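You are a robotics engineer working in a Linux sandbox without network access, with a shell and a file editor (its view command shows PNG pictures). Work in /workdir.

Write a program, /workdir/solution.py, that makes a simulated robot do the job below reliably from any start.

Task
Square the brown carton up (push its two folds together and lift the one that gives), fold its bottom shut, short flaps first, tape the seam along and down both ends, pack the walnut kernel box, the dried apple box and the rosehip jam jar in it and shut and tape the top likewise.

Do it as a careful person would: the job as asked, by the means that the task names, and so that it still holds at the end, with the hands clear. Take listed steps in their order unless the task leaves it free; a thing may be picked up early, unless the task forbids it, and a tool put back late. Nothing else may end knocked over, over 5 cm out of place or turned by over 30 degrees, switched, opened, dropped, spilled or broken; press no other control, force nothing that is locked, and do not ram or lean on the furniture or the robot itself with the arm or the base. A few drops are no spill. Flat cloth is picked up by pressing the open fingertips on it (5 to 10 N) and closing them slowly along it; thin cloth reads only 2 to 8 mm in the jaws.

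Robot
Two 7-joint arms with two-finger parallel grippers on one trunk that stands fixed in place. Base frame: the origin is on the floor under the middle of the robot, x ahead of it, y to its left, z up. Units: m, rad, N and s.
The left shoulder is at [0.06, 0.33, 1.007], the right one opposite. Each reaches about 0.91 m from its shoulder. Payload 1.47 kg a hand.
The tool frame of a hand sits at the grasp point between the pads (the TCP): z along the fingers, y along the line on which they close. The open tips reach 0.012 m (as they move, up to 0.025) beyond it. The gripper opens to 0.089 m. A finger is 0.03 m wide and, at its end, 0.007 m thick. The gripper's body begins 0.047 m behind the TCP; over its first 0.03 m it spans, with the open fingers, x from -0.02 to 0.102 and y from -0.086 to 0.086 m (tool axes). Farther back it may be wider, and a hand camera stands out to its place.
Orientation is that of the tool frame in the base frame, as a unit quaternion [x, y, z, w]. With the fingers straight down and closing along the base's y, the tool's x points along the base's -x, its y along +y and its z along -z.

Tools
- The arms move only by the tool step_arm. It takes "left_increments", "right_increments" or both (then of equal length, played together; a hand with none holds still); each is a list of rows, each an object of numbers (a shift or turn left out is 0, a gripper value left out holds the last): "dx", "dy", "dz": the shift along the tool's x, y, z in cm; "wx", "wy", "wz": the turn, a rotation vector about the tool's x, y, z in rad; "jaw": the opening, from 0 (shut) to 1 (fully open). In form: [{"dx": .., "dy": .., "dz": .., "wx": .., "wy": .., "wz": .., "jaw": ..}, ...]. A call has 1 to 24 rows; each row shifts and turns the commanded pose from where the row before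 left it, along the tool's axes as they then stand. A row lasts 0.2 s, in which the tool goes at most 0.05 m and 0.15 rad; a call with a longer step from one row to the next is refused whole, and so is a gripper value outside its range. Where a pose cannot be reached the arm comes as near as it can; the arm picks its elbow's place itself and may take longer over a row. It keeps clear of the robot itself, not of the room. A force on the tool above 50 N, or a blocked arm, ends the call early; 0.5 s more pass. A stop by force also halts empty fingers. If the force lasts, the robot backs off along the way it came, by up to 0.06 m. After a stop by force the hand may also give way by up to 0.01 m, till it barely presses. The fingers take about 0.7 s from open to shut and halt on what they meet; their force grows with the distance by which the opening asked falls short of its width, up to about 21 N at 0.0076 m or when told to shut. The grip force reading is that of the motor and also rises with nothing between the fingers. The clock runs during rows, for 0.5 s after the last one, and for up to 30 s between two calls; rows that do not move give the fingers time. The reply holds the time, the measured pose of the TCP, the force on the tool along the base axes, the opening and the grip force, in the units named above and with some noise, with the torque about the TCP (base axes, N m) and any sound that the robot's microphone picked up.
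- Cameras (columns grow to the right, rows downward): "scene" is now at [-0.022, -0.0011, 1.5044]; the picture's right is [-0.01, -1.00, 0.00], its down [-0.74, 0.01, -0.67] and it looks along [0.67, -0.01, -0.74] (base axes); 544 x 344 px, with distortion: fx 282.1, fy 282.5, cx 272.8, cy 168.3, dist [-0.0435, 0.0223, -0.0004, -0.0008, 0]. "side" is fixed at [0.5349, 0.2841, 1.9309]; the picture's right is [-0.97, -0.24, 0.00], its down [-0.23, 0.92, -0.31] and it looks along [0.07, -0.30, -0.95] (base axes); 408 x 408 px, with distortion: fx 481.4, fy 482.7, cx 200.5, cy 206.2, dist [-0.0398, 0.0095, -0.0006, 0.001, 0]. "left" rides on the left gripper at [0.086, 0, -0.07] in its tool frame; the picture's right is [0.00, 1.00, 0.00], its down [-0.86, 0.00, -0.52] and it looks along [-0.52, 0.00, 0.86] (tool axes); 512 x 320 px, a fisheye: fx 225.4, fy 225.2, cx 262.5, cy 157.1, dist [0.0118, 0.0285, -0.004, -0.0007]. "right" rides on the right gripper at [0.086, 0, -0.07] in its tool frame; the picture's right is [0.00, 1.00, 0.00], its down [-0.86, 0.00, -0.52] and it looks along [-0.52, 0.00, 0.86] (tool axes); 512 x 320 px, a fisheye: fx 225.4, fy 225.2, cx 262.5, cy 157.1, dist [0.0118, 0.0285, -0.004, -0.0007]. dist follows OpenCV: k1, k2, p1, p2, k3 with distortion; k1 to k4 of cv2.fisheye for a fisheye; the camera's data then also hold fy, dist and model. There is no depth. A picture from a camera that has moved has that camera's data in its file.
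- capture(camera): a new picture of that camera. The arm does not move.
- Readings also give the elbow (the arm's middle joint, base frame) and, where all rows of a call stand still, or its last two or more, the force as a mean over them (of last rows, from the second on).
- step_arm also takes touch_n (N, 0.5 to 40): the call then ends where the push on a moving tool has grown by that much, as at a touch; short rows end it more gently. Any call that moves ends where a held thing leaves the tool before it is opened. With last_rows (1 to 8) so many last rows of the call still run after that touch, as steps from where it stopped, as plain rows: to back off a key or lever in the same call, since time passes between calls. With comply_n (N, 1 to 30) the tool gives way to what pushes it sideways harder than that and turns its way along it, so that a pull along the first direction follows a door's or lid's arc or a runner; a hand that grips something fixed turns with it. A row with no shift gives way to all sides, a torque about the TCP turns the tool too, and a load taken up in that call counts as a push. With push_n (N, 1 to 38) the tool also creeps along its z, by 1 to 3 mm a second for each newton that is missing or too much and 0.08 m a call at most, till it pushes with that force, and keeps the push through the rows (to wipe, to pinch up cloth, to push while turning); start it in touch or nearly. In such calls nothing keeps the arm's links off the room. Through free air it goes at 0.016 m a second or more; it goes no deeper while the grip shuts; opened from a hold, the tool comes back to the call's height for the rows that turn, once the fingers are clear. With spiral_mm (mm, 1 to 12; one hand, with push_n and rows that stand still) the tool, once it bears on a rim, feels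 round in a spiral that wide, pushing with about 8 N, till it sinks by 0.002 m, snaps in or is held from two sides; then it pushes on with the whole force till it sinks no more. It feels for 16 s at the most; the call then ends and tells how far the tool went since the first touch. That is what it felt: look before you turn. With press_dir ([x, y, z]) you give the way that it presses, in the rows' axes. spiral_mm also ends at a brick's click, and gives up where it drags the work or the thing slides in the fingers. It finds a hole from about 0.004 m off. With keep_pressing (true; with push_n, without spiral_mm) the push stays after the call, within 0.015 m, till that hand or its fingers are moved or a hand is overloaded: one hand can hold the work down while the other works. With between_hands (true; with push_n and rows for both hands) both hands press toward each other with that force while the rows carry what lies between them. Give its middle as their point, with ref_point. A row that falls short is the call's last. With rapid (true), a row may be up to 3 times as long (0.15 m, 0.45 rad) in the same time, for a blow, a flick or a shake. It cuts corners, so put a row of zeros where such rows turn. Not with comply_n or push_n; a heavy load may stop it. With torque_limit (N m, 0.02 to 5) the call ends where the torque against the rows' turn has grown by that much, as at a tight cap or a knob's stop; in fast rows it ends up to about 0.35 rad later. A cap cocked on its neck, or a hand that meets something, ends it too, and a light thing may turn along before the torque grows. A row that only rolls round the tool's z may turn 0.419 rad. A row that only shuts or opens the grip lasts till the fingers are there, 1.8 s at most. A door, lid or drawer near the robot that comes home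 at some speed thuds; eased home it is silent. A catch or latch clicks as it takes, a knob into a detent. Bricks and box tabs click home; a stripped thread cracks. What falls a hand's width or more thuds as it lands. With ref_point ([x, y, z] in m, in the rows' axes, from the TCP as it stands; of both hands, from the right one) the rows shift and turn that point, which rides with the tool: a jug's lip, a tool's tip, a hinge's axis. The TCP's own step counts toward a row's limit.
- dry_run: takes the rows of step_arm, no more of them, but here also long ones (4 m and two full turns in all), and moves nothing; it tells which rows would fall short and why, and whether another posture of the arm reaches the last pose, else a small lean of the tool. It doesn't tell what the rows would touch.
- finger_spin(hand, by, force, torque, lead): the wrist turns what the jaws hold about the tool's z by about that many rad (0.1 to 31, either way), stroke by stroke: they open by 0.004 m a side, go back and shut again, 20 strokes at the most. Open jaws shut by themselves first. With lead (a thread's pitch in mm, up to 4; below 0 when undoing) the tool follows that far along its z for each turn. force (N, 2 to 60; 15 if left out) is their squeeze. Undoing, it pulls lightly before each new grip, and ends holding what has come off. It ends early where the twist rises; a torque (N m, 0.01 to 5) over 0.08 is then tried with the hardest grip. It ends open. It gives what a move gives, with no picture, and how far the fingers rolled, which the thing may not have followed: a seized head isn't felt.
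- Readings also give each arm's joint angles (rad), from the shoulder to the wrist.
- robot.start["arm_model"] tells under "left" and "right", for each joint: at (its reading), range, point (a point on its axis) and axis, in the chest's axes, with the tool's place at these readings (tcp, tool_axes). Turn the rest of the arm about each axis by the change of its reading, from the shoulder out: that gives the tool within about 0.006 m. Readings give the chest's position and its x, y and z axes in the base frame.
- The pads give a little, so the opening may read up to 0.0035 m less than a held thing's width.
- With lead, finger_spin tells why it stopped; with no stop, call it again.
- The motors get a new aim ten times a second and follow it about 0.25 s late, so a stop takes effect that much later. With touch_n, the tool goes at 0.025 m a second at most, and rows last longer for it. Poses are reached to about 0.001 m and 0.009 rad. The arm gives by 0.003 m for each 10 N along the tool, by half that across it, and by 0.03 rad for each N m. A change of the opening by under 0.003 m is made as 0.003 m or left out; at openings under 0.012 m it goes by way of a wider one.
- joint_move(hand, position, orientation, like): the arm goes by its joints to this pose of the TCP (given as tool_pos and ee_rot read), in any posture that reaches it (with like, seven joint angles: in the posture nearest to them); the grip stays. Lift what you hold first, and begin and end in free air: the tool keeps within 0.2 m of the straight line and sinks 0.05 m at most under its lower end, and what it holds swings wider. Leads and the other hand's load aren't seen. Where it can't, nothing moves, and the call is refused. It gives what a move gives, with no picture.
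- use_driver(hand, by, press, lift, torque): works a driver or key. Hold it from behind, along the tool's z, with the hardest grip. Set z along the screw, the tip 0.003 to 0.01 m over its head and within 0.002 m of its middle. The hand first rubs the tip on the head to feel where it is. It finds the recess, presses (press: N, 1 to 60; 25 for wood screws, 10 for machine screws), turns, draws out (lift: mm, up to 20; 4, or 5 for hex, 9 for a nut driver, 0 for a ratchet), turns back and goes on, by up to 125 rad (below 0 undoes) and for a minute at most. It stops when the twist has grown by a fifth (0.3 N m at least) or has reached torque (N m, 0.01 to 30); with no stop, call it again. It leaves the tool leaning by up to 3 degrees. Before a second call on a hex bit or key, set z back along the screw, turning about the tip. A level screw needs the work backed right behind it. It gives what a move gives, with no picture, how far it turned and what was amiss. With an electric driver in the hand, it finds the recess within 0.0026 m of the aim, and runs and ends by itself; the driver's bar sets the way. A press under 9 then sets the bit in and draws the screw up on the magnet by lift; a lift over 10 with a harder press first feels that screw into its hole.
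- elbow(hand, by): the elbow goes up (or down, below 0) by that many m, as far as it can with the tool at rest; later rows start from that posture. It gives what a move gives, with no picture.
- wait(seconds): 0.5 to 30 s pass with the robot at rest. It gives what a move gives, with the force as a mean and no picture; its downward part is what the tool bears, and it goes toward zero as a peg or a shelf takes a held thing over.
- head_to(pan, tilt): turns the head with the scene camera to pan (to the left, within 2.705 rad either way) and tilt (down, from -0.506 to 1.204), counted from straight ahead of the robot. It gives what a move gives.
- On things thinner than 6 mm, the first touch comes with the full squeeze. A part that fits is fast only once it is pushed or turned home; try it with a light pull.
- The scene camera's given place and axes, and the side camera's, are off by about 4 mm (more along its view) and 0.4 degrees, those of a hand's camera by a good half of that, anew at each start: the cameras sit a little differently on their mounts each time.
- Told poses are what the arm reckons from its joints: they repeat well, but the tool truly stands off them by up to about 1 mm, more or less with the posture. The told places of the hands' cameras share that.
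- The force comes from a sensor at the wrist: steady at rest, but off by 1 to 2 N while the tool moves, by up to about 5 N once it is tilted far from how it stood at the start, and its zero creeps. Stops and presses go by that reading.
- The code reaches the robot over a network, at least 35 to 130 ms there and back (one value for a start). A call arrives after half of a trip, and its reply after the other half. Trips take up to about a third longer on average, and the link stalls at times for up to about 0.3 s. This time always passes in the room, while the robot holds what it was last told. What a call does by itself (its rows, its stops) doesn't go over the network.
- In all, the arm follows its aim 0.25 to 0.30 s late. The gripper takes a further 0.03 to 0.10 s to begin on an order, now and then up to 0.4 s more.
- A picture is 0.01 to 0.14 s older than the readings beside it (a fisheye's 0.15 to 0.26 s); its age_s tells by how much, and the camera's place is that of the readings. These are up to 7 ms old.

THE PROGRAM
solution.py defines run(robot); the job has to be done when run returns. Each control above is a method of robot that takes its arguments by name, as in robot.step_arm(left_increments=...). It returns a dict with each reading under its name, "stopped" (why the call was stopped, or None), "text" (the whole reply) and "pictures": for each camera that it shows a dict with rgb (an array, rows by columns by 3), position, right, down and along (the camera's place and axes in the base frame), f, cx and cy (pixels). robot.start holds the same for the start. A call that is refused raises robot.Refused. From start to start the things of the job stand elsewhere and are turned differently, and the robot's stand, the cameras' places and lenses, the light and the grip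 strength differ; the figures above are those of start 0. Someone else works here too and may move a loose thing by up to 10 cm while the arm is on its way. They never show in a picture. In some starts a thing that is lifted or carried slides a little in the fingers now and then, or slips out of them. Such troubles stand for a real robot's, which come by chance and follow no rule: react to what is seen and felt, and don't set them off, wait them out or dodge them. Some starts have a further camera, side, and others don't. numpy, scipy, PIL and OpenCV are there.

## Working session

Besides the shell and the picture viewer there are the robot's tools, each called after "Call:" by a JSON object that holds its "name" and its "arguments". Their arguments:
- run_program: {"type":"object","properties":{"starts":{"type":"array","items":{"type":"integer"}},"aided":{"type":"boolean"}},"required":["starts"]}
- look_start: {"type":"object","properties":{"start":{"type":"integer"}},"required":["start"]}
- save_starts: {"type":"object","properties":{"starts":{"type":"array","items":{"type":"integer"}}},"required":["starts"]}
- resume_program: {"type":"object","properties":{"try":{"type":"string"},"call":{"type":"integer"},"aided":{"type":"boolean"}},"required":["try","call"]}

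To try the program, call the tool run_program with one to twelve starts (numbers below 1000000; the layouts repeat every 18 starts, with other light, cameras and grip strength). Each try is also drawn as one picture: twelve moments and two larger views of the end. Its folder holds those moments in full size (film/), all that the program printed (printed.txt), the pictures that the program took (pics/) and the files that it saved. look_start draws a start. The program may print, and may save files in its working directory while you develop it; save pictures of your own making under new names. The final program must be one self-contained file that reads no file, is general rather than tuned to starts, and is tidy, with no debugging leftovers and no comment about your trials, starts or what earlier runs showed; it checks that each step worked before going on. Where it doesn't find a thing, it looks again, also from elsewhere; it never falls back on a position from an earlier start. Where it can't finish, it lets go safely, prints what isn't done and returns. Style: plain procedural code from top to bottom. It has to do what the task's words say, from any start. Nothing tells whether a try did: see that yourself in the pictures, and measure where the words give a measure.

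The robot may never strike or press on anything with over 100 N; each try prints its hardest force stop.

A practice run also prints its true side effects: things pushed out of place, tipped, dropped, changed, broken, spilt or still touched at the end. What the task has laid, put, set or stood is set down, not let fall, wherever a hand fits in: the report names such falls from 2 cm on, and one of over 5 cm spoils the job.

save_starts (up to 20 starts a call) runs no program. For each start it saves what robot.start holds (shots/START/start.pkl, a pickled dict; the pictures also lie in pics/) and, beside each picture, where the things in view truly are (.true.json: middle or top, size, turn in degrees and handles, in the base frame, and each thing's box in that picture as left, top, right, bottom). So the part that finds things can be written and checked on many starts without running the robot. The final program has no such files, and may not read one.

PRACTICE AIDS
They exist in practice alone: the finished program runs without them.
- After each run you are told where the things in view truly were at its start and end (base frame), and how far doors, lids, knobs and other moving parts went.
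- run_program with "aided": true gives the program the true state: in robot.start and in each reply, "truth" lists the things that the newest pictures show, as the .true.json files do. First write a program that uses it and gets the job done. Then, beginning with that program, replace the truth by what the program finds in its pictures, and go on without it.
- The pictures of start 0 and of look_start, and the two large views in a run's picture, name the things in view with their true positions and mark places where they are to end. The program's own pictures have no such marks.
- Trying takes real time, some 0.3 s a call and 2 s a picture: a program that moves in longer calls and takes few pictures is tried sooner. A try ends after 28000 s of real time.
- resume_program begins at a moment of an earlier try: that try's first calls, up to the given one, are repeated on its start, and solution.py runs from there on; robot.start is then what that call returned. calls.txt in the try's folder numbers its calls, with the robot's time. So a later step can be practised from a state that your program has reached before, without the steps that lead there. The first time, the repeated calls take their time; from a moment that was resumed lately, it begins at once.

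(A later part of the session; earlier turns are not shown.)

```bash
cd /workdir; ls; wc -l src/*.py; cat src/a_core.py
```

```text
__pycache__
b.sh
kin.py
lib0.py
lib1.py
lib2.py
pics
runs
shots
solution.py
src
src_ctx7a
start0
tmp
tr.sh
  436 src/a_core.py
  360 src/b_see.py
  608 src/c_job.py
   72 src/dbg.py
  124 src/fake.py
    3 src/t.py
 1603 total
"""Makes up a flat carton, tapes its bottom, packs three goods in it and tapes its top.

A pose is a pair (position, rotation matrix) in the base frame. The carton's axes are
ex (across the seam, away from the robot) and ey (along the seam, to the left).
"""
import re

import cv2
import numpy as np
from scipy.spatial.transform import Rotation

X, Y, Z = np.eye(3)
HANDS = ('left', 'right')
TIP = np.array([0, 0, 0.025])           # end of the shut fingers, in the tool's axes
CAMERA = np.array([0.086, 0, -0.07])     # the hand camera, in the tool's axes
FULL_JAW = 0.0887

TABLE = 0.74
LENGTH, WIDTH, HEIGHT, FLAP = 0.2, 0.143, 0.096, 0.07
WALL_SPAN = 0.14                        # a short wall, from crease to crease
BOTTOM_UP, UPRIGHT = 0.167, 0.098       # height of the upper creases over the table
BOARD = TABLE + 0.009
SPOT, SPOT_HEADING = np.array([0.61, -0.2, TABLE]), 54     # where both arms can work on the standing carton
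CARTON, GUN = 'carton', 'tape gun'
GOODS = {'walnut kernel box': (0.085, 0.052, 0.040),
         'dried apple box': (0.095, 0.055, 0.036),
         'rosehip jam jar': (0.052, 0.052, 0.064)}
PINCH, SPLAY, SPLAY_REST, PACKING_SLIDE = 0.015, -82, -39, 0.065
GUN_TILT = 12                           # the fingers lean toward the tape gun's head by this angle
ROLLER = np.array([0.186, 0.034, 0.003])    # the gun's roller from the grasp point: ahead, to the right, down
HUB = np.array([0.082, -0.028, -0.023])     # the top of the roll's hub, likewise
ROLLER_RADIUS, HUB_RADIUS = 0.012, 0.037
COLOURS = {'red': (0.85, 0.26, 0.25, 0.13), 'green': (-0.14, 0.52, 0.14, 0.17),     # log(R/G), log(G/B) and their spreads
           'gold': (0.24, 0.9, 0.14, 0.22), 'jam': (0.68, 0.42, 0.18, 0.16),
           'blue': (-0.3, -0.3, 0.22, 0.18), 'orange': (0.53, 0.95, 0.14, 0.25)}

link = {}       # the robot and what it told last
aim = {}        # the commanded pose of each hand
arms = {}       # the joints of each arm
laden = set()   # the hands that hold something
seen = {}       # the place and heading in which each thing was seen last


class GiveUp(Exception):
    """A step of the job cannot be done."""


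# ---------------------------------------------------------------- geometry

def vec(*values):
    return np.array(values, float)


def unit(v):
    return np.asarray(v, float) / np.linalg.norm(v)


def sin(degrees):
    return np.sin(np.radians(degrees))


def cos(degrees):
    return np.cos(np.radians(degrees))


def turn(axis, degrees):
    return cv2.Rodrigues(np.asarray(axis, float) * np.radians(degrees))[0]


def turn_vector(rotation):
    return Rotation.from_matrix(rotation).as_rotvec()


def heading_of(v):
    return float(np.degrees(np.arctan2(v[1], v[0])))


def wrap(degrees, period=360):
    return (degrees + period / 2) % period - period / 2


def pointing(heading, down=0):
    return vec(cos(heading) * cos(down), sin(heading) * cos(down), -sin(down))


def axes(heading):
    return pointing(heading), pointing(heading + 90)


def tool(fingers, camera):
    """The orientation with the fingers along one direction and the camera toward another."""
    z = unit(fingers)
    y = unit(np.cross(z, camera))
    return np.column_stack([np.cross(y, z), y, z])


def placed(point, rotation, spot=TIP):
    """The pose that brings a spot of the tool to a point."""
    return point - rotation @ spot, rotation


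def tip_on(point, normal, rotation):
    """The pose in which the shut fingertips touch a face at a point."""
    half = 0.015 * abs(normal @ rotation[:, 0]) + 0.006 * abs(normal @ rotation[:, 1])
    return placed(point + half * normal, rotation)


def shifted(pose, by):
    return pose[0] + by, pose[1]


def backed(pose, by):
    return pose[0] - by * pose[1][:, 2], pose[1]


def tip_reach(width):
    """How far the fingertips reach beyond the grasp point at an opening."""
    return float(np.interp(width, [0, 0.02, 0.04, 0.06, 0.075, FULL_JAW],
                           [0.025, 0.0245, 0.023, 0.02, 0.0165, 0.012]))


def between(a, b, part):
    swing = Rotation.from_rotvec(turn_vector(a[1].T @ b[1]) * part).as_matrix()
    return a[0] + (b[0] - a[0]) * part, a[1] @ swing


def steps_needed(a, b, step, swing):
    return max(1, int(np.ceil(max(np.linalg.norm(b[0] - a[0]) / step,
                                  np.linalg.norm(turn_vector(a[1].T @ b[1])) / swing))))


# ---------------------------------------------------------------- the arms

def read_arms(start):
    chest = np.array(start['chest position'])
    for hand, model in start['arm_model'].items():
        arms[hand] = dict(at=np.array(model['at']), limits=np.array(model['range']),
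                          points=np.array(model['point']) + chest,
                          axes=np.array([unit(a) for a in model['axis']]),
                          tcp=np.array(model['tcp']) + chest,
                          rotation=Rotation.from_matrix(np.array(model['tool_axes']).T).as_matrix())


def forward(hand, joints):
    """The tool's pose and the joints' points and axes at these joint angles."""
    arm = arms[hand]
    rotation, shift = np.eye(3), np.zeros(3)
    points, directions = np.zeros((7, 3)), np.zeros((7, 3))
    for i in range(7):
        points[i], directions[i] = rotation @ arm['points'][i] + shift, rotation @ arm['axes'][i]
        swing = cv2.Rodrigues(directions[i] * (joints[i] - arm['at'][i]))[0]
        rotation, shift = swing @ rotation, swing @ (shift - points[i]) + points[i]
    return (rotation @ arm['tcp'] + shift, rotation @ arm['rotation']), points, directions


def elbow_axes(hand, points):
    """Up and outward, seen across the line from the shoulder to the wrist."""
    line = unit(points[5] - points[1])
    up = unit(Z - line * line[2])
    return up, np.cross(up, line) * (1 if hand == 'left' else -1)


def solve(hand, target, joints, rounds=15, elbow=None):
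    """The joint angles nearest to the given ones that reach a pose, and by how much they miss it.

    With elbow, the elbow also leans outward by that many degrees.
    """
    for _ in range(rounds):
        (position, rotation), points, directions = forward(hand, joints)
        error = np.r_[target[0] - position, 0.3 * turn_vector(target[1] @ rotation.T)]
        jacobian = np.vstack([np.cross(directions, position - points).T, 0.3 * directions.T])
        if elbow is not None:
            up, outward = elbow_axes(hand, points)
            across = outward * cos(elbow) - up * sin(elbow)
            error = np.r_[error, (points[1] - points[3]) @ across]
            jacobian = np.vstack([jacobian, np.r_[np.cross(directions[:3], points[3] - points[:3]) @ across, np.zeros(4)]])
        miss = np.linalg.norm(error)
        if miss < 2e-4:
            break
        change = jacobian.T @ np.linalg.solve(jacobian @ jacobian.T + (1e-5 + 0.02 * miss) * np.eye(len(error)), error)
        joints = joints + change * min(1, 0.4 / np.abs(change).max())
    return joints, miss


def postures(hand, pose):
    """Joint angles for a pose, with the elbow more or less outward and the wrist bent either way."""
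    reach = backed(pose, 0.29)[0] - arms[hand]['points'][1]
    inward = np.radians(heading_of(reach)) * (-1 if hand == 'left' else 1)
    for elbow in (10, 25, 42, 60):
        joints, miss = solve(hand, pose, vec(inward - 0.6, 0.6, 0.8, 1.7, -0.5, 1, 0), 60, elbow)
        flipped, flipped_miss = solve(hand, pose, joints * vec(1, 1, 1, 1, 1, -1, 1) + np.pi * vec(0, 0, 0, 0, 1, 0, 1), 60, elbow)
        for found, error in ((joints, miss), (flipped, flipped_miss)):
            if error < 1e-3:
                yield wrap(found, 2 * np.pi)


def ease(hand, joints, path):
    """How far, at the worst, the arm stays from its limits, its dead points and the table along a path."""
    low, high = arms[hand]['limits'].T
    worst = []
    for last, target in zip(path[:1] + path, path):
        count = steps_needed(last, target, 0.04, 0.2)
        for i in range(count):
            joints, miss = solve(hand, between(last, target, (i + 1) / count), joints)
            if miss > 1e-3:
                return -1
            points = forward(hand, joints)[1]
            up, outward = elbow_axes(hand, points)
            lean = np.arctan2((points[3] - points[1]) @ outward, (points[3] - points[1]) @ up)
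            worst.append(min((joints - low).min(), (high - joints).min(), joints[3] - 0.5, lean + 0.35, 1.75 - lean,
                             0.15 + abs(joints[1]), 0.15 + abs(joints[5]),
                             10 * max(0.45 - points[5, 0], points[5, 2] - TABLE - 0.125)))
    return min(worst) + 0.1 * np.mean(worst)


# ---------------------------------------------------------------- moving

def call(name, **arguments):
    reply = getattr(link['robot'], name)(**arguments)
    if name != 'capture':
        link['reply'] = reply
    return reply


def reading(hand, name):
    return link['reply'][hand + '_' + name]


def pose_of(hand):
    return np.array(reading(hand, 'tool_pos')), Rotation.from_quat(reading(hand, 'ee_rot')).as_matrix()


def force_on(hand):
    return np.array(reading(hand, 'wrist_force'))


def tip_of(hand):
    position, rotation = pose_of(hand)
    return position + rotation @ TIP


def rows_to(hand, poses, jaw):
    """The rows that take a hand's commanded pose through these poses."""
    rows = []
    for target in poses:
        position, rotation = aim[hand]
        values = np.r_[100 * rotation.T @ (target[0] - position), turn_vector(rotation.T @ target[1])]
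        rows.append(dict(zip(('dx', 'dy', 'dz', 'wx', 'wy', 'wz'), np.round(values, 6).tolist())))
        if jaw is not None:
            rows[-1]['jaw'] = min(1.0, float(jaw) / FULL_JAW)
        aim[hand] = target
    return rows


def move(left=None, right=None, step=0.04, swing=0.13, rest=0, left_jaw=None, right_jaw=None, touch=None):
    """Takes each hand through its poses, in step with the other. True if a touch ended it."""
    paths = {hand: path if isinstance(path, list) else [path]
             for hand, path in zip(HANDS, (left, right)) if path is not None}
    jaws = dict(left=left_jaw, right=right_jaw)
    laden.difference_update(hand for hand in HANDS if jaws[hand])
    poses, last = {hand: [] for hand in paths}, dict(aim)
    for i in range(max(len(path) for path in paths.values())):
        targets = {hand: path[min(i, len(path) - 1)] for hand, path in paths.items()}
        count = max(steps_needed(last[hand], targets[hand], step, swing) for hand in paths)
        for hand in paths:
            poses[hand] += [between(last[hand], targets[hand], (j + 1) / count) for j in range(count)]
        last = targets
    for hand in paths:
        poses[hand] += [last[hand]] * rest
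    for first in range(0, len(poses[hand]), 24):
        arguments = {hand + '_increments': rows_to(hand, poses[hand][first:first + 24], jaws[hand]) for hand in paths}
        reply = call('step_arm', **arguments, **({} if touch is None else {'touch_n': touch}))
        stop, wanted = reply['stopped'], dict(aim)
        if stop:
            aim.update({hand: pose_of(hand) for hand in HANDS})
            if touch is not None and 'as was asked' in stop:
                return True
            if 'left the tool' not in stop or any(hand + ' hand' in stop for hand in laden):
                raise GiveUp('the arms were stopped: ' + stop)
            done = first + int(re.search(r'\d+', stop)[0]) - 1
            remaining = [poses[hand][done:] if hand in paths else wanted[hand] for hand in HANDS]
            return move(*remaining, step, swing, 0, left_jaw, right_jaw, touch)
        for hand in paths:
            if hand + ' hand out of reach' in reply['text']:
                aim[hand] = pose_of(hand)
                if np.linalg.norm(wanted[hand][0] - aim[hand][0]) > 0.015:
                    raise GiveUp('the %s hand cannot reach its place' % hand)
    return False


def go(hand, path, jaw=None, **options):
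    return move(**{hand: path, hand + '_jaw': jaw}, **options)


def shift(hand, by, **options):
    return go(hand, shifted(aim[hand], by), **options)


def grip(hand, opening):
    """Sets the jaws, waits for them and tells their opening."""
    go(hand, aim[hand], jaw=opening, rest=5)
    return reading(hand, 'width')


def take(hand, thing, least, most):
    """Shuts the jaws on a thing, and checks by their opening that they have it."""
    if not least < grip(hand, 0) < most:
        raise GiveUp(thing + ' was missed')
    laden.add(hand)


def feel(hand, by, force=2.0):
    """Moves slowly until the hand touches something. True if it did. The other hand keeps its push."""
    other = HANDS[hand == 'left']
    pushing_toward = aim[other]
    touched = shift(hand, by, step=0.003, touch=force)
    if np.linalg.norm(pushing_toward[0] - aim[other][0]) > 0.002:
        go(other, pushing_toward, step=0.005)
    return touched


def steady_force(hand):
    go(hand, aim[hand], rest=3)
    return force_on(hand)


def press(hand, direction, force, zero, depth=0.03):
    """Leans along a direction until the hand pushes with this force. True if it does."""
    gone = 0
    for _ in range(8):
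        missing = force + (force_on(hand) - zero) @ direction
        if abs(missing) < 1.5:
            return True
        more = float(np.clip(0.0007 * missing, -0.008, min(0.008, depth - gone)))
        gone += more
        shift(hand, more * direction, step=0.004, rest=3)
    return False


def lowest(hand, joints):
    """The height of the lowest part of the hand, or of the tape gun in it."""
    position, rotation = forward(hand, joints)[0]
    spots = [2 * TIP, 1.2 * CAMERA, vec(0, 0.08, -0.06), vec(0, -0.08, -0.06)]
    if hand == 'right' and hand in laden:
        spots += [turn(Y, -tilt) @ (1.1 * ROLLER) for tilt in (GUN_TILT, 45)]
    return position[2] + min(rotation[2] @ spot for spot in spots)


def swing_to(hand, goal):
    """Takes the arm through free air to these joint angles. Where the hand would dip on the way, the shoulder lifts it."""
    for _ in range(3):
        start = np.array(reading(hand, 'joint angles'))

        def way(part, lift):
            return start + (goal - start) * part - lift * sin(180 * part) * np.eye(7)[1]

        floor = min(lowest(hand, start), lowest(hand, goal), 1.0) - 0.01
        lift = max(np.arange(0, 1.1, 0.1), key=lambda lift: min(
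            [floor] + [lowest(hand, way(part, lift)) for part in np.linspace(0.1, 0.9, 9)]))
        count = int(max(np.abs(goal - start).max(), 4 * lift) / 0.6) + 1
        for joints in (way((i + 1) / count, lift) for i in range(count)):
            pose = forward(hand, joints)[0]
            try:
                reply = call('joint_move', hand=hand, position=pose[0].tolist(), like=joints.tolist(),
                             orientation=Rotation.from_matrix(pose[1]).as_quat().tolist())
            except link['robot'].Refused:
                note('refused', hand, joints)
                go(hand, pose)
                continue
            aim[hand] = pose
            if reply['stopped']:
                aim.update({hand: pose_of(hand) for hand in HANDS})
                raise GiveUp('the %s arm was stopped: %s' % (hand, reply['stopped']))
        if np.abs(goal - reading(hand, 'joint angles')).max() < 0.25:
            return
    raise GiveUp('the %s arm did not get into its posture' % hand)


def plan(hand, paths):
    """The ease of the easiest of these paths, its number and the best posture to begin it in."""
    choices = [(ease(hand, joints, path), i, joints) for i, path in enumerate(paths) for joints in postures(hand, path[0])]
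    return max(choices, key=lambda choice: choice[0], default=(-1, 0, None))


def enter(hand, *paths):
    """Swings the arm to the start of the easiest of these paths, in the best posture for it. Tells which."""
    score, i, joints = plan(hand, paths)
    if score < 0.06 or link.get("verbose"): note('enter', hand, i, score, joints)
    if score < 0:
        raise GiveUp('the %s hand cannot reach its work' % hand)
    swing_to(hand, joints)
    return i


def rise(hand, height=1.08):
    shift(hand, max(0, height - aim[hand][0][2]) * Z)


def park(hand):
    """Lifts the hand clear and swings it out of the head camera's view."""
    rise(hand)
    swing_to(hand, vec(-1.3, 0.25, 0.8, 1.7, -0.2, 1.5, -0.4))


def withdraw(hand):
    """Lets go of what the fingers hold, and lifts the hand clear."""
    if hand in laden:
        grip(hand, min(FULL_JAW, reading(hand, 'width') + 0.02))
    if aim[hand][0][2] < 1.0:
        go(hand, backed(aim[hand], 0.05), step=0.02)
        rise(hand, 1.04)


def attempt(hands, step, *arguments):
    """Does a step. If it goes wrong, takes these hands clear and begins it anew."""
    for tries_left in (3, 2, 1, 0):
        try:
            return step(*arguments)
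        except GiveUp as trouble:
            if not tries_left:
                raise
            print('Trying again, because %s.' % trouble)
            for hand in hands:
                withdraw(hand)


def view_from(hand, point, distance=0.31):
    """Brings the hand's camera to a clear view of a point."""
    outward = heading_of(point - arms[hand]['points'][1])
    for lean in (15, 30, 45):
        views = [[placed(point - distance * pointing(heading, 105 - lean),
                         tool(pointing(heading, 90 - lean), pointing(heading)), CAMERA)]
                 for heading in outward + vec(0, -25, 25)]
        if plan(hand, views)[0] > 0.3:
            break
    enter(hand, *views)
```

```bash
cd /workdir; cat src/c_job.py
```

```text
# ---------------------------------------------------------------- squaring the carton

def fold_arc(angle):
    """The way from the lower crease of the right wall to its upper one."""
    return WALL_SPAN * (Z * sin(angle) - Y * cos(angle))


def leaning(fold, angle):
    """The pose in which the right fingertips hold the right wall at an angle to the table."""
    lean, over = np.interp(angle, [30, 100], [0, 22]), np.interp(angle, [80, 110], [0, 1])
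    point = fold - LENGTH * Y - 0.008 * X + (0.007 * over - 0.004) * Z + fold_arc(angle) * (1 - 0.09 * over)
    return placed(point - 0.003 * (Y * sin(angle) + Z * cos(angle)),
                  tool(-Z * cos(lean) + Y * sin(lean) + 0.15 * X, X), vec(0, -0.006, 0.025))


def push_folds(place, heading):
    """Pushes the two folds together and lifts the right one.

    On the way the carton is turned square to the table and slid clear of the goods.
    """
    ex, ey = axes(heading)
    fold = place + (LENGTH / 2 - 0.001) * ey
    middle = fold - (LENGTH + WALL_SPAN) / 2 * ey
    end = middle + (LENGTH + WALL_SPAN) / 2 * Y
    room = min([seen[name][0][1] - 0.045 - end[1] for name in GOODS if abs(seen[name][0][0] - end[0]) < 0.17], default=1)
    slide = vec(0.65 - end[0], -np.clip(0.125 - room, 0, 0.07), 0)

    def carried(pose, part=1):
        swing = turn(Z, -heading * part)
        return middle + swing @ (pose[0] - middle) + slide * part, swing @ pose[1]

    left_spot, right_spot = vec(-0.008, 0.006, 0.025), vec(-0.008, -0.006, 0.025)
    left = placed(fold - 0.015 * ex + 0.005 * ey, tool(-Z - 0.16 * ey + 0.27 * ex, ex), left_spot)
    right = placed(fold - 0.015 * ex - (LENGTH + WALL_SPAN + 0.012) * ey,
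                   tool(-Z - 0.09 * ey + 0.18 * ex, ex), right_spot)
    leant = tool(-Z - 0.7 * Y + 0.2 * X, X)
    enter('left', [shifted(left, 0.2 * Z - 0.04 * ex), left, carried(left), (carried(left)[0], leant)])
    enter('right', [shifted(right, 0.2 * Z - 0.04 * ex), right, leaning(end + slide, 85), leaning(end + slide, 135)])
    move([shifted(left, 0.1 * Z), shifted(left, 0.02 * Z)], [shifted(right, 0.1 * Z), shifted(right, 0.02 * Z)],
         left_jaw=0, right_jaw=0, rest=1)
    correction = confirm(CARTON, lying_shape(2), *HANDS)[0] - place
    move(shifted(aim['left'], correction), shifted(aim['right'], correction))
    if not feel('left', -0.026 * Z) or tip_of('left')[2] > TABLE + 0.008:
        raise GiveUp('the left fingertips did not get down beside the fold')
    if feel('right', -0.0135 * Z) or not feel('right', 0.04 * ey, 4):
        raise GiveUp('the right fingertips did not find the fold')
    left, right = aim['left'], aim['right']

    def squeezed(angle, squeeze):
        part = np.clip((angle - 14) / 38, 0, 1)
        lift = turn(Z, heading) @ (fold_arc(angle) - fold_arc(2))
        return carried(shifted(left, -squeeze / 2 * ey), part), carried(shifted(right, lift + squeeze / 2 * ey), part)

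    stages = [squeezed(*stage) for stage in ((3, 0.012), (5, 0.024), (8, 0.032), (14, 0.03), (22, 0.018),
                                             (32, 0.01), (42, 0.007), (52, 0.005))]
    move([stage[0] for stage in stages], [stage[1] for stage in stages], step=0.006, rest=3)
    if not 2 < (force_on('left') - force_on('right'))[1] / 2 < 14:
        raise GiveUp('the fold did not give')
    go('left', placed(aim['left'][0] + aim['left'][1] @ left_spot + 0.004 * Z, leant, left_spot))
    go('right', [squeezed(angle, 0.004)[1] for angle in (62, 72, 80, 85)], step=0.01, rest=1)
    go('right', [squeezed(angle, 0.004)[1] for angle in (70, 55)], step=0.015)
    go('right', [shifted(aim['right'], fold_arc(angle) - fold_arc(55) - 0.002 * Y) for angle in (40, 25)], step=0.015)
    position, rotation = pose_of('left')
    move(shifted(aim['left'], 0.02 * Y + 0.1 * Z), shifted(aim['right'], -0.015 * Y))
    rise('left')
    seen[CARTON] = vec(end[0] + slide[0] + correction[0], (position + rotation @ left_spot)[1] - LENGTH / 2, TABLE), 0


def overbend_walls(place, angle):
    """Pins the lowest flap and leans the walls from their angle far past square, so that they spring back to it."""
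    fold = place + LENGTH / 2 * Y
    pin = placed(fold - 0.125 * Y - (HEIGHT / 2 + FLAP - 0.015) * X + 0.009 * Z,
                 tool(pointing(-15, 28), Z), vec(-0.015, 0, 0.025))
    before = shifted(pin, -0.04 * X)
    way = [shifted(before, 0.2 * Z + 0.06 * Y), shifted(before, 0.05 * Z), before]
    enter('left', way + [pin])
    go('left', way, jaw=0.012)
    go('left', pin, step=0.02)
    if not feel('left', -0.02 * Z, 3):
        raise GiveUp('the lowest flap was not found')
    pinning = shifted(aim['left'], -0.009 * Z - 0.004 * X)
    go('right', shifted(leaning(fold, angle - 3), -0.014 * Y))
    go('left', pinning, step=0.01, rest=3)
    zero = force_on('right')
    if not feel('right', 0.035 * Y, 3):
        raise GiveUp('the upper fold was not found')
    found = aim['right'][0] - leaning(fold, angle)[0] + 0.003 * Y
    go('right', [shifted(leaning(fold, angle), found * max(0, 1.3 - angle / 80))
                 for angle in range(angle + 4, 131, 10)], step=0.015, rest=3)
    for angle in range(133, 146, 3):
        go('right', leaning(fold, angle), rest=3)
        if np.linalg.norm(force_on('right') - zero) > 10:
            break
    go('right', [leaning(fold, angle) for angle in range(130, 59, -10)], step=0.02)
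    shift('right', -0.03 * Y + 0.06 * Z)
    go('left', [shifted(pin, 0.004 * Z), before], step=0.02)
    go('left', [shifted(before, -0.03 * X), shifted(before, -0.03 * X + 0.25 * Z + 0.06 * Y)])
    park('right')


def square_up():
    """Makes the flat carton a square tube, and checks that it stays one."""
    push_folds(*find(CARTON, lying_shape(2), 'right'))
    overbend_walls(seen[CARTON][0], 26)
    pictures = look('left')
    if not sight(CARTON, lying_shape(85), pictures):
        raise GiveUp('the carton did not stay square')


def stand_carton():
    """Takes the lying tube by its uppermost flap and stands it, bottom up, at the work spot."""
    place, heading = seen[CARTON]
    spot, spot_heading = SPOT, SPOT_HEADING
    ex, ey = axes(heading)
    middle = place + 0.0745 * Z - 0.006 * ey
    reach, along = HEIGHT / 2 + FLAP - 0.008, 0.04
    edge = middle + WIDTH / 2 * Z - reach * ex + along * ey
    end = spot + WIDTH / 2 * axes(spot_heading)[0] + along * axes(spot_heading)[1]
    paths = []
    for slant in (-15, -30, -42):
        pinch = edge, tool(pointing(heading + slant), -ey)
        path = [shifted(backed(pinch, 0.07), 0.17 * Z), backed(pinch, 0.07), pinch]
        for part in np.linspace(0, 1, 7):
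            position = edge + (end - edge) * part ** 2
            position[2] = TABLE + 0.025 + (reach + HEIGHT / 2 + FLAP) * sin(90 * part) + WIDTH * cos(90 * part)
            path.append((position, turn(Z, (spot_heading - heading) * part ** 2) @ turn(ey, 90 * part) @ pinch[1]))
        paths.append(path)
    path = paths[enter('left', *paths)]
    go('left', path[1], jaw=0.04)
    confirm(CARTON, lying_shape(85), 'left')
    go('left', path[2], step=0.02)
    take('left', 'the flap', 0.002, 0.007)
    go('left', path[3:], step=0.02, swing=0.09)
    shift('left', -0.012 * Z, rest=2)
    feel('left', -0.025 * Z, 1.5)
    grip('left', 0.035)
    go('left', backed(aim['left'], 0.07))
    rise('left')
    seen[CARTON] = SPOT, SPOT_HEADING
    if not sight(CARTON, standing_shape(BOTTOM_UP), look('left')):
        raise GiveUp('the carton does not stand')


# ---------------------------------------------------------------- folding the flaps

def flap_point(hinge, inward, angle, radius):
    """A point on a flap's outer face and that face's normal. The angle counts inward from upright."""
    normal = Z * sin(angle) - inward * cos(angle)
    return hinge + radius * (inward * sin(angle) + Z * cos(angle)) + 0.0015 * normal, normal


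def pushing(top, heading, side, angle):
    """The pose in which a hand holds its short flap at an angle; side is 1 for the left, -1 for the right."""
    ex, ey = axes(heading)
    rotation = tool(pointing(heading - 90, np.interp(angle, [30, 100], [3, 19])), Z) if side > 0 \
        else tool(-Z + np.interp(angle, [-22, 0], [0, 0.12]) * ey + np.interp(angle, [20, 70], [0.35, 0.12]) * ex, ex)
    return tip_on(*flap_point(top + side * LENGTH / 2 * ey - 0.004 * Z, -side * ey, angle, 0.056), rotation)


def twisting(top, heading, angle, along=0.083):
    """The pose in which the left hand has the end of the near long flap between its fingers."""
    ex, ey = axes(heading)
    outward = ex * sin(angle) + Z * cos(angle)
    return top - WIDTH / 2 * ex + 0.056 * outward + along * ey, tool(-ey, outward)


def drawing(top, heading, angle):
    """The pose in which the right fingertips hold the far long flap at an angle."""
    ex, ey = axes(heading)
    lean = np.interp(angle, [0, 80], [16, 0])
    point, normal = flap_point(top + WIDTH / 2 * ex, -ex, angle, np.interp(angle, [40, 90], [0.058, 0.052]))
    return tip_on(point, normal, tool(-Z * cos(lean) + ex * sin(lean) + 0.1 * ey, ex))


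def closing(top, heading, angle):
    """The pose in which the nearer of the parted left fingertips holds the near long flap at an angle."""
    ex, ey = axes(heading)
    point, _ = flap_point(top - WIDTH / 2 * ex + 0.065 * ey, ex, angle, 0.057)
    return placed(point + 0.0145 * ex, tool(pointing(heading - 90, 15 * sin(angle)), Z), vec(-0.015, 0, 0.0245))


def steadying(top, heading):
    """The pose in which the left fingertips hold the shut carton beside the seam."""
    ex, ey = axes(heading)
    return placed(top + 0.054 * ex + 0.02 * ey + 0.002 * Z, tool(pointing(heading - 130, 18), Z), vec(-0.015, 0, 0.025))


def reach_flaps(top, heading):
    """Brings both hands over the carton, in postures for all that follows until the tape is on."""
    ey = axes(heading)[1]
    enter('left', [shifted(pushing(top, heading, 1, -22), 0.12 * Z + 0.03 * ey), pushing(top, heading, 1, 103),
                   twisting(top, heading, 0, 0.138), twisting(top, heading, 62), closing(top, heading, 90),
                   steadying(top, heading)])
    enter('right', [shifted(pushing(top, heading, -1, -22), 0.09 * Z - 0.03 * axes(heading)[0]), pushing(top, heading, -1, 0),
                    pushing(top, heading, -1, 105), drawing(top, heading, -25), drawing(top, heading, 90)])


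def fold_short_flaps(top, heading):
    """Pushes both short flaps in at once, a little past level."""
    def both(*angles):
        return [[pushing(top, heading, side, angle) for angle in angles] for side in (1, -1)]

    move(*[[shifted(path[0], 0.05 * Z)] + path for path in both(-22)], left_jaw=0, right_jaw=0)
    move(*both(-15, 0, 15, 30, 45, 60, 75, 90, 103), step=0.015, rest=2)
    move(*both(85, 65, 45), step=0.02)
    move(shifted(aim['left'], 0.03 * Z + 0.08 * axes(heading)[1]), shifted(aim['right'], 0.04 * Z))


def fold_long_flaps(top, heading, near_angle):
    """Draws the carton back to the work spot by the near long flap, and folds both long flaps over the short ones.

    Ends with the left fingertips holding the seam.
    """
    holding = SPOT + (top[2] - TABLE + 0.01) * Z + 0.028 * axes(SPOT_HEADING)[0], tool(-Z, axes(SPOT_HEADING)[0])
    move(twisting(top, heading, near_angle, 0.138), shifted(holding, 0.085 * Z - 0.015 * X), left_jaw=0.04, right_jaw=FULL_JAW, rest=2)
    go('left', twisting(top, heading, near_angle), step=0.02)
    take('left', 'the long flap', 0.002, 0.007)
    seen[CARTON] = SPOT, SPOT_HEADING
    top, heading = top_of(top[2] - TABLE)
    go('left', twisting(top, heading, near_angle), step=0.005, swing=0.03, rest=1)
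    go('right', [shifted(holding, 0.06 * Z), holding], step=0.015)
    go('left', [twisting(top, heading, angle) for angle in np.linspace(near_angle, 62, 9)], step=0.02, swing=0.08)
    shift('right', 0.085 * Z)
    go('right', [shifted(drawing(top, heading, -25), 0.04 * Z), drawing(top, heading, -25)], jaw=0, step=0.025)
    go('right', [drawing(top, heading, angle) for angle in range(-15, 91, 15)], step=0.015)
    shift('right', -0.002 * Z)
    go('left', [twisting(top, heading, angle) for angle in (50, 36)], step=0.01)
    grip('left', 0.022)
    go('left', closing(top, heading, 25), step=0.02)
    zero = steady_force('left')
    go('left', [closing(top, heading, angle) for angle in (30, 45, 60, 75, 90, 96)], step=0.015, rest=3)
    if not press('left', -Z, 13, zero):
        raise GiveUp('the long flaps are not held down')
    shift('right', 0.08 * Z)
    go('right', shifted(aim['right'], 0.08 * Z - 0.1 * Y - 0.05 * X))


def top_of(height):
    return seen[CARTON][0] + height * Z, seen[CARTON][1]


def shut_flaps(height, near_angle):
    """Shuts the upper end, short flaps first, and keeps it shut with the left hand."""
    reach_flaps(*top_of(height))
    confirm(CARTON, standing_shape(height, (near_angle, 0, 0, 0)), *HANDS)
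    fold_short_flaps(*top_of(height))
    if not sight(CARTON, standing_shape(height, (near_angle, 0, 47, 47)), look(*HANDS)):
        raise GiveUp('the short flaps are not folded')
    fold_long_flaps(*top_of(height), near_angle)
    if not sight(CARTON, standing_shape(height, (90, 90, 90, 90)), look(*HANDS), 0.03):
        raise GiveUp('the long flaps are not shut')


# ---------------------------------------------------------------- taping

def over_gun(hold):
    return [shifted(hold, 0.26 * Z - 0.05 * X), shifted(hold, 0.12 * Z), hold]


def gun_hold(handle, heading):
    return handle, tool(-Z, pointing(heading)) @ turn(Y, GUN_TILT)


def take_gun():
    """Lifts the tape gun by its handle. Tells the pose of the grasp and how the gun shows when it sits right."""
    hold = gun_hold(*find(GUN, gun_shape(), 'right'))
    enter('right', over_gun(hold))
    go('right', shifted(hold, 0.06 * Z), jaw=0.045)
    hold = gun_hold(*confirm(GUN, gun_shape(), 'right'))
    go('right', hold, step=0.02)
    take('right', 'the ' + GUN, 0.018, 0.026)
    seated = gun_in_hand()
    go('right', over_gun(hold)[1::-1], step=0.025)
    return hold, seated


def seat_gun(spot, seated):
    """Lets the gun hang. If it has sagged in the fingers, rests its roller on the table and turns the hand back.

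    Tells where its roller is and how the fingers lean.
    """
    def hanging(heading, height, tilt):
        gun = tool(pointing(heading, np.interp(height, [0.03, 0.1], [28, 10])), -Z)
        position, rotation = placed(spot + (height + ROLLER_RADIUS) * Z, gun, ROLLER)
        return position, rotation @ turn(Y, tilt)

    headings = 30, 45, 60
    heading = headings[enter('right', *[[hanging(heading, 0.17, GUN_TILT), hanging(heading, 0, 46), hanging(heading, 0, 2)]
                                        for heading in headings])]
    for _ in range(4):
        tilt, slide = gun_in_hand() - seated + (GUN_TILT, 0)
        if 3 < tilt < 17:
            return ROLLER + slide * X, tilt
        go('right', [hanging(heading, 0.1, tilt), hanging(heading, 0.025 + slide, tilt)], step=0.025, rest=2)
        if not feel('right', -0.04 * Z):
< truncated lines 298-307 >
...at presses the roller on the carton's outline with a force.

    The outline faces 0 on the right wall, 90 on top and 180 on the left wall. The slope is that of the handle.
    """
    ex, ey = axes(heading)
    normal = Z * sin(facing) - ey * cos(facing)
    position, rotation = placed(top + along * ey + height * Z + ROLLER_RADIUS * normal,
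                                tool(ex, -ey * cos(slope) - Z * sin(slope)), roller)
    lever = unit(rotation @ roller)
    lengthwise = lever * (lever @ normal)
    return position - force * (0.0007 * lengthwise + 0.0022 * (normal - lengthwise)), rotation @ turn(Y, tilt)


def tape_seam(top, heading, roller, tilt):
    """Rolls the tape up the right wall, along the seam and down the left wall, and cuts it."""
    ex, ey = axes(heading)
    end, face, tail = LENGTH / 2 + 0.002, 0.002, -0.062
    top = top.copy()

    def poses(*places):
        return [rolling(top, heading, roller, tilt, *place) for place in places]

    def bear(place, step=0.006):
        normal = Z * sin(place[2]) - ey * cos(place[2])
        for _ in range(6):
            go('right', poses(place), step=step, rest=3)
            missing = place[4] - (force_on('right') - zero) @ normal
            quiet('bear', place, force_on('right') - zero, reading('right', 'width'))
            if abs(missing) < 0.15 * place[4]:
                return
            top[:] -= normal * np.clip(0.0012 * missing * (0.5 if place[2] == 90 else 1), -0.004, 0.004)
        raise GiveUp('the roller does not bear on the carton')

    entry, start = (-end - 0.08, 0.04, 0, 104, 0), (-end - 0.02, tail, 0, 114, 0)
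    enter('right', poses(entry, start, (-end, face, 90, 80, 0), (0, face, 90, 90, 0), (end, face, 90, 55, 0),
                         (end, tail, 180, 41, 0), (end + 0.06, tail, 180, 70, 0)))
    go('right', poses((-end - 0.05, 0, 0, 114, 0), start), rest=3)
    zero = steady_force('right')
    for height in (tail, -0.04, -0.015):
        bear((-end, height, 0, 114, 4.5))
    go('right', poses((-end, -0.003, 10, 112, 4), (-end, 0, 35, 95, 3.5), (-end, face, 60, 82, 3.5),
                      (-end, face, 90, 80, 4), (-0.094, face, 90, 80, 5)), step=0.003, swing=0.06, rest=2)
    quiet('corner', force_on('right') - zero, reading('right', 'width'))
    for along, slope in ((-0.085, 80), (-0.045, 85), (-0.005, 90)):
        bear((along, face, 90, slope, 9), 0.008)
    aside = steadying(top, heading)
    go('left', [shifted(closing(top, heading, 90), 0.012 * Z), shifted(aside, 0.015 * Z + 0.02 * ey),
                shifted(aside, 0.012 * Z)], step=0.02, jaw=0)
    hold_zero = steady_force('left')
    go('left', shifted(aside, -0.008 * Z), step=0.005, rest=3)
    if not press('left', -Z, 15, hold_zero):
        raise GiveUp('the carton is not held down')
    for along, slope in ((0.04, 80), (0.085, 60)):
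        bear((along, face, 90, slope, 8), 0.008)
    go('right', poses((end, face, 90, 55, 6.5), (end + 0.004, face, 125, 50, 4), (end + 0.006, face, 160, 44, 2),
                      (end + 0.006, -0.004, 180, 41, 0), (end + 0.005, -0.012, 180, 41, 0)), step=0.005, rest=2)
    quiet('corner', force_on('right') - zero, reading('right', 'width'))
    for height in (-0.012, -0.035, tail):
        bear((end, height, 180, 41, 4.5))
    go('right', poses((end + 0.008, tail, 180, 41, 0)), step=0.006)
    for away, slope in ((0.014, 48), (0.03, 62), (0.06, 70), (0.09, 70), (0.11, 70)):
        go('right', poses((end + away, tail, 180, slope, 0)), step=0.01, rest=1)
        quiet('cut', away, slope, force_on('right') - zero)
        if 'snap' in link['reply']['text']:
            break
    else:
        raise GiveUp('the tape was not cut')
    go('left', [shifted(aside, 0.03 * Z), shifted(aside, 0.12 * Z + 0.15 * Y)])
    go('right', poses((end + 0.06, 0.03, 180, 75, 0), (end, 0.13, 180, 75, 0)))


def put_gun_back(hold):
    enter('right', over_gun(hold))
    go('right', [over_gun(hold)[1], shifted(hold, 0.008 * Z)], step=0.02, rest=2)
    feel('right', -0.009 * Z, 6)
    grip('right', 0.045)
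    shift('right', 0.15 * Z)


def check_tape(height):
    """Looks at the seam and at both ends."""
    top, heading = top_of(height)
    ex, ey = axes(heading)
    enter('right', [(top - 0.11 * ey + 0.09 * Z, tool(-Z + 0.2 * X, -ey))])
    go('right', aim['right'], jaw=FULL_JAW, rest=3)
    enter('left', [(top + 0.2 * ey + 0.06 * Z, tool(pointing(heading - 90, 15), Z))])
    go('left', aim['left'], jaw=FULL_JAW, rest=3)
    pictures = look(*HANDS)
    if not sight(CARTON, standing_shape(height, (90, 90, 90, 90)), pictures):
        raise GiveUp('the carton is not shut')


def tape(height):
    hold, seated = attempt(['right'], take_gun)
    roller, tilt = seat_gun(vec(0.66, -0.52, TABLE), seated)
    sight(CARTON, standing_shape(height, (90, 90, 90, 90)), look('left'), 0.03)
    tape_seam(*top_of(height), roller, tilt)
    put_gun_back(hold)
    check_tape(height)


# ---------------------------------------------------------------- turning the carton over

def turn_over():
    """Takes the carton between the hands by its ends and rolls it over on the right fingertips, on to the work spot."""
    place, heading = seen[CARTON]
    spot, spot_heading = SPOT, SPOT_HEADING
    depth, opening = 0.05, 0.07
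    start, high, end = place + (BOTTOM_UP - depth) * Z, spot + 0.165 * Z, spot + (depth - 0.002) * Z

    def left(middle, heading, away, angle):
        ey = axes(heading)[1]
        return placed(middle + (LENGTH / 2 + away) * ey, tool(-ey, turn(ey, angle) @ Z), tip_reach(opening) * Z)

    def right(middle, heading, away, down):
        ey = axes(heading)[1]
        return placed(middle - (LENGTH / 2 + away) * ey, tool(pointing(heading, down) + 0.565 * ey, -ey), TIP - 0.015 * X)

    squeeze = -0.0005
    ways = [[left(start + 0.15 * Z, heading, 0.04, way), left(start, heading, 0.025, way), left(start, heading, squeeze, way)]
            + [left(high, spot_heading, squeeze, way * part) for part in (1, 0.75, 0.5, 0.25, 0)]
            + [left(end, spot_heading, squeeze, 0)] for way in (180, -180)]
    lefts = ways[enter('left', *ways)]
    ways = [[right(start + 0.13 * Z - 0.05 * axes(heading)[0], heading, 0.025, down), right(start, heading, 0.025, down),
             right(start, heading, squeeze, down)] + [right(high, spot_heading, squeeze, down)] * 5
            + [right(end, spot_heading, squeeze, down)] for down in (47, 33)]
    rights = ways[enter('right', *ways)]
    move(lefts[1], rights[1], left_jaw=opening, right_jaw=0, rest=3)
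    confirm(CARTON, standing_shape(BOTTOM_UP, (90, 90, 90, 90)), *HANDS)
    zero = force_on('right')
    move(lefts[2], rights[2], step=0.005, rest=3)
    quiet('squeeze', force_on('right') - zero)
    ey = axes(heading)[1]
    for _ in range(5):
        missing = 5 + (force_on('right') - zero) @ ey
        if missing < 1:
            break
        rights = [shifted(pose, 0.001 * missing * ey) for pose in rights]
        go('right', rights[2], step=0.003, rest=3)
        quiet('squeeze', force_on('right') - zero)
    else:
        raise GiveUp('the carton is not between the hands')
    laden.update(HANDS)
    move(lefts[3:8], rights[3:8], step=0.015, swing=0.1)
    move(lefts[8], rights[8], step=0.012, rest=2)
    laden.clear()
    ey = axes(spot_heading)[1]
    move(shifted(lefts[8], 0.02 * ey), shifted(rights[8], -0.03 * ey), step=0.01)
    move(shifted(lefts[8], 0.03 * ey + 0.22 * Z), shifted(rights[8], -0.03 * ey - 0.06 * axes(spot_heading)[0] + 0.2 * Z))
    seen[CARTON] = SPOT, SPOT_HEADING
    if not sight(CARTON, standing_shape(UPRIGHT), look(*HANDS)):
        raise GiveUp('the carton does not stand upright')


# ---------------------------------------------------------------- packing

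def splaying(top, heading, angle):
    """The pose in which the right hand has the edge of the near long flap between its fingers."""
    ex, ey = axes(heading)
    outward = ex * sin(angle) + Z * cos(angle)
    return top - WIDTH / 2 * ex + 0.062 * outward - 0.058 * ey, tool(-outward, -ey)


def hold_open(top, heading):
    """Takes the near long flap, slides the carton toward the left arm, bends the flap outward and holds the carton down by it.

    Tells where the carton's top is then.
    """
    ex, ey = axes(heading)
    pinch, slid = splaying(top, heading, 0), top + PACKING_SLIDE * ey
    enter('right', [shifted(pinch, 0.12 * Z), pinch, splaying(slid, heading, SPLAY / 2), splaying(slid, heading, SPLAY)])
    go('right', shifted(pinch, 0.045 * Z), jaw=0.04, rest=1)
    confirm(CARTON, standing_shape(UPRIGHT), 'right')
    go('right', pinch, step=0.015)
    take('right', 'the long flap', 0.002, 0.007)
    go('right', shifted(splaying(slid, heading, 0), 0.001 * Z), step=0.01)
    go('right', [shifted(splaying(slid, heading, angle), 0.004 * (sin(angle) - 1) * Z + 0.001 * ex)
                 for angle in np.linspace(0, SPLAY, 9)], step=0.004, swing=0.06, rest=2)
    return slid


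def let_flap_go(top, heading):
    """Eases the flap back to where it rests, slides the carton back and lets go."""
    go('right', [shifted(splaying(top, heading, angle), -depth * Z)
                 for angle, depth in ((-65, 0.006), (-50, 0.003), (SPLAY_REST, 0))], step=0.01, swing=0.06)
    shift('right', -PACKING_SLIDE * axes(heading)[1], step=0.008, rest=2)
    grip('right', 0.03)
    go('right', backed(aim['right'], 0.06), step=0.02)
    rise('right')


def inside(floor, heading, along, height, opening):
    """The pose of the left hand with its fingertips at a height over the carton's bottom."""
    ex, ey = axes(heading)
    point = floor + along * ey - 0.004 * ex
    lean = np.clip((np.linalg.norm((point - arms['left']['points'][1])[:2]) - 0.682) / 0.31, 0, 0.5)
    return placed(point + height * Z, tool(-Z * np.sqrt(1 - lean ** 2) - ey * lean, -ex), tip_reach(opening) * Z)


def pinches(name, top, heading):
    """Ways down to a thing for the left hand, with the lean that the thing would keep in it; the most upright first."""
    outward = top - arms['left']['points'][1]
    headings = [heading] if GOODS[name][0] > GOODS[name][1] else heading_of(outward) + vec(0, 45, -45)
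    for pitch, roll, skew in ((0, 0, 0), (0, 6, 0), (7, 6, 0), (14, 0, 0), (14, 10, 0), (14, 12, 12), (25, 0, 0), (25, 12, 12),
                              (35, 12, 22), (45, 12, 25)):
        ways = []
        for heading in headings:
            off = wrap(heading_of(outward) - heading, 180)
            ahead, aside = axes(heading_of(outward) - off + np.clip(off, -skew, skew))
            fingers = (ahead * sin(pitch) - Z * cos(pitch)) * cos(roll) + aside * np.sign(off) * sin(roll)
            for side in (1, -1):
                rotation = tool(fingers, side * (ahead * cos(pitch) + Z * sin(pitch)))
                pose = placed(top - PINCH * Z, rotation, tip_reach(GOODS[name][1]) * Z)
                ways.append([shifted(pose, 0.2 * Z - 0.03 * unit(outward)), shifted(pose, 0.06 * Z), pose])
        yield pitch, ways


def pick_up(name):
    """Lifts one of the goods by its top. Tells by how much the fingers lean against it."""
    place, heading = find(name, good_shape(name), 'left')
    for pitch, ways in pinches(name, place + GOODS[name][2] * Z, heading):
        if plan('left', ways)[0] > 0.2:
            break
    way = ways[enter('left', *ways)]
    note('pick', name, pitch)
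    go('left', way[1], jaw=GOODS[name][1] + 0.026)
    now, new_heading = confirm(name, good_shape(name), 'left')
    swing = turn(Z, new_heading - heading)
    way = [(now + swing @ (position - place), swing @ rotation) for position, rotation in way]
    go('left', way[1:], step=0.015)
    take('left', 'the ' + name, GOODS[name][1] - 0.007, GOODS[name][1] + 0.005)
    go('left', way[1::-1], step=0.025)
    return pitch


def pack(name, floor, heading, along, push_to):
    """Sets the held thing on the carton's bottom, and slides it toward an end with the shut fingers."""
    width, height = GOODS[name][1:]
    down = [shifted(inside(floor, heading, along, 0.23, width), 0.035 * axes(heading)[1]), inside(floor, heading, along, 0.12, width),
            inside(floor, heading, along, height - PINCH, width)]
    enter('left', down)
    go('left', down[1], step=0.03, rest=3)
    quiet('in', force_on('left'))
    if not feel('left', -(0.145 - height) * Z, 2.5):
        raise GiveUp('the %s did not come to rest' % name)
    note('rest', pose_of('left')[0][2] - down[2][0][2], force_on('left'))
    grip('left', width + 0.009)
    go('left', inside(floor, heading, along, height + 0.025, width), step=0.015)
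    if push_to is not None:
        behind = along - np.sign(push_to - along) * (width / 2 + 0.018)
        go('left', inside(floor, heading, behind, height + 0.025, 0), jaw=0, step=0.006, rest=2)
        go('left', inside(floor, heading, behind, 0.019, 0), step=0.012, rest=3)
        zero = force_on('left')
        go('left', inside(floor, heading, push_to, 0.019, 0), step=0.008, rest=3)
        note('pushed', force_on('left') - zero)
        go('left', [inside(floor, heading, 0.7 * push_to, 0.024, 0), inside(floor, heading, 0, 0.07, 0)], step=0.015)
    go('left', down[1::-1], step=0.03)


def bring_nearer(name, spot):
    """Sets the held thing down at a spot nearer than the one it was picked up at."""
    top, heading = seen[name]
    held = shifted(aim['left'], -0.2 * Z + 0.03 * unit(top - arms['left']['points'][1]))
    swing = turn(Z, heading_of(spot - arms['left']['points'][1]) - heading_of(top - arms['left']['points'][1]))
    down = spot + swing @ (held[0] - top), swing @ held[1]
    go('left', [shifted(down, 0.12 * Z), shifted(down, 0.012 * Z)], step=0.025, rest=2)
    if not feel('left', -0.035 * Z, 2.5):
        raise GiveUp('the %s did not come to rest' % name)
    grip('left', GOODS[name][1] + 0.026)
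    go('left', [backed(aim['left'], 0.04), shifted(backed(aim['left'], 0.04), 0.15 * Z)])
    seen[name] = spot, heading + heading_of(swing[:, 0])


def fetch(name, free_spot):
    if pick_up(name) > 15:
        bring_nearer(name, free_spot)
        pick_up(name)


def pack_goods():
    free_spot = seen['walnut kernel box'][0]
    top, heading = attempt(['right'], lambda: hold_open(*top_of(UPRIGHT))), seen[CARTON][1]
    floor = vec(top[0], top[1], TABLE + 0.006)
    for name, along, push_to in (('walnut kernel box', 0.01, 0.036), ('dried apple box', -0.018, -0.033), ('rosehip jam jar', 0, None)):
        attempt(['left'], fetch, name, free_spot)
        look('left')
        pack(name, floor, heading, along, push_to)
        seen[name] = floor + (0 if push_to is None else 0.068 * np.sign(push_to)) * axes(heading)[1], heading
        sight(name, good_shape(name), look('left'), 0.03)
    let_flap_go(top, heading)


def whole_job():
    survey()
    attempt(HANDS, square_up)
    attempt(HANDS, stand_carton)
    shut_flaps(BOTTOM_UP, 0)
    tape(BOTTOM_UP)
    attempt(HANDS, turn_over)
    pack_goods()
    shut_flaps(UPRIGHT, SPLAY_REST)
    tape(UPRIGHT)
```

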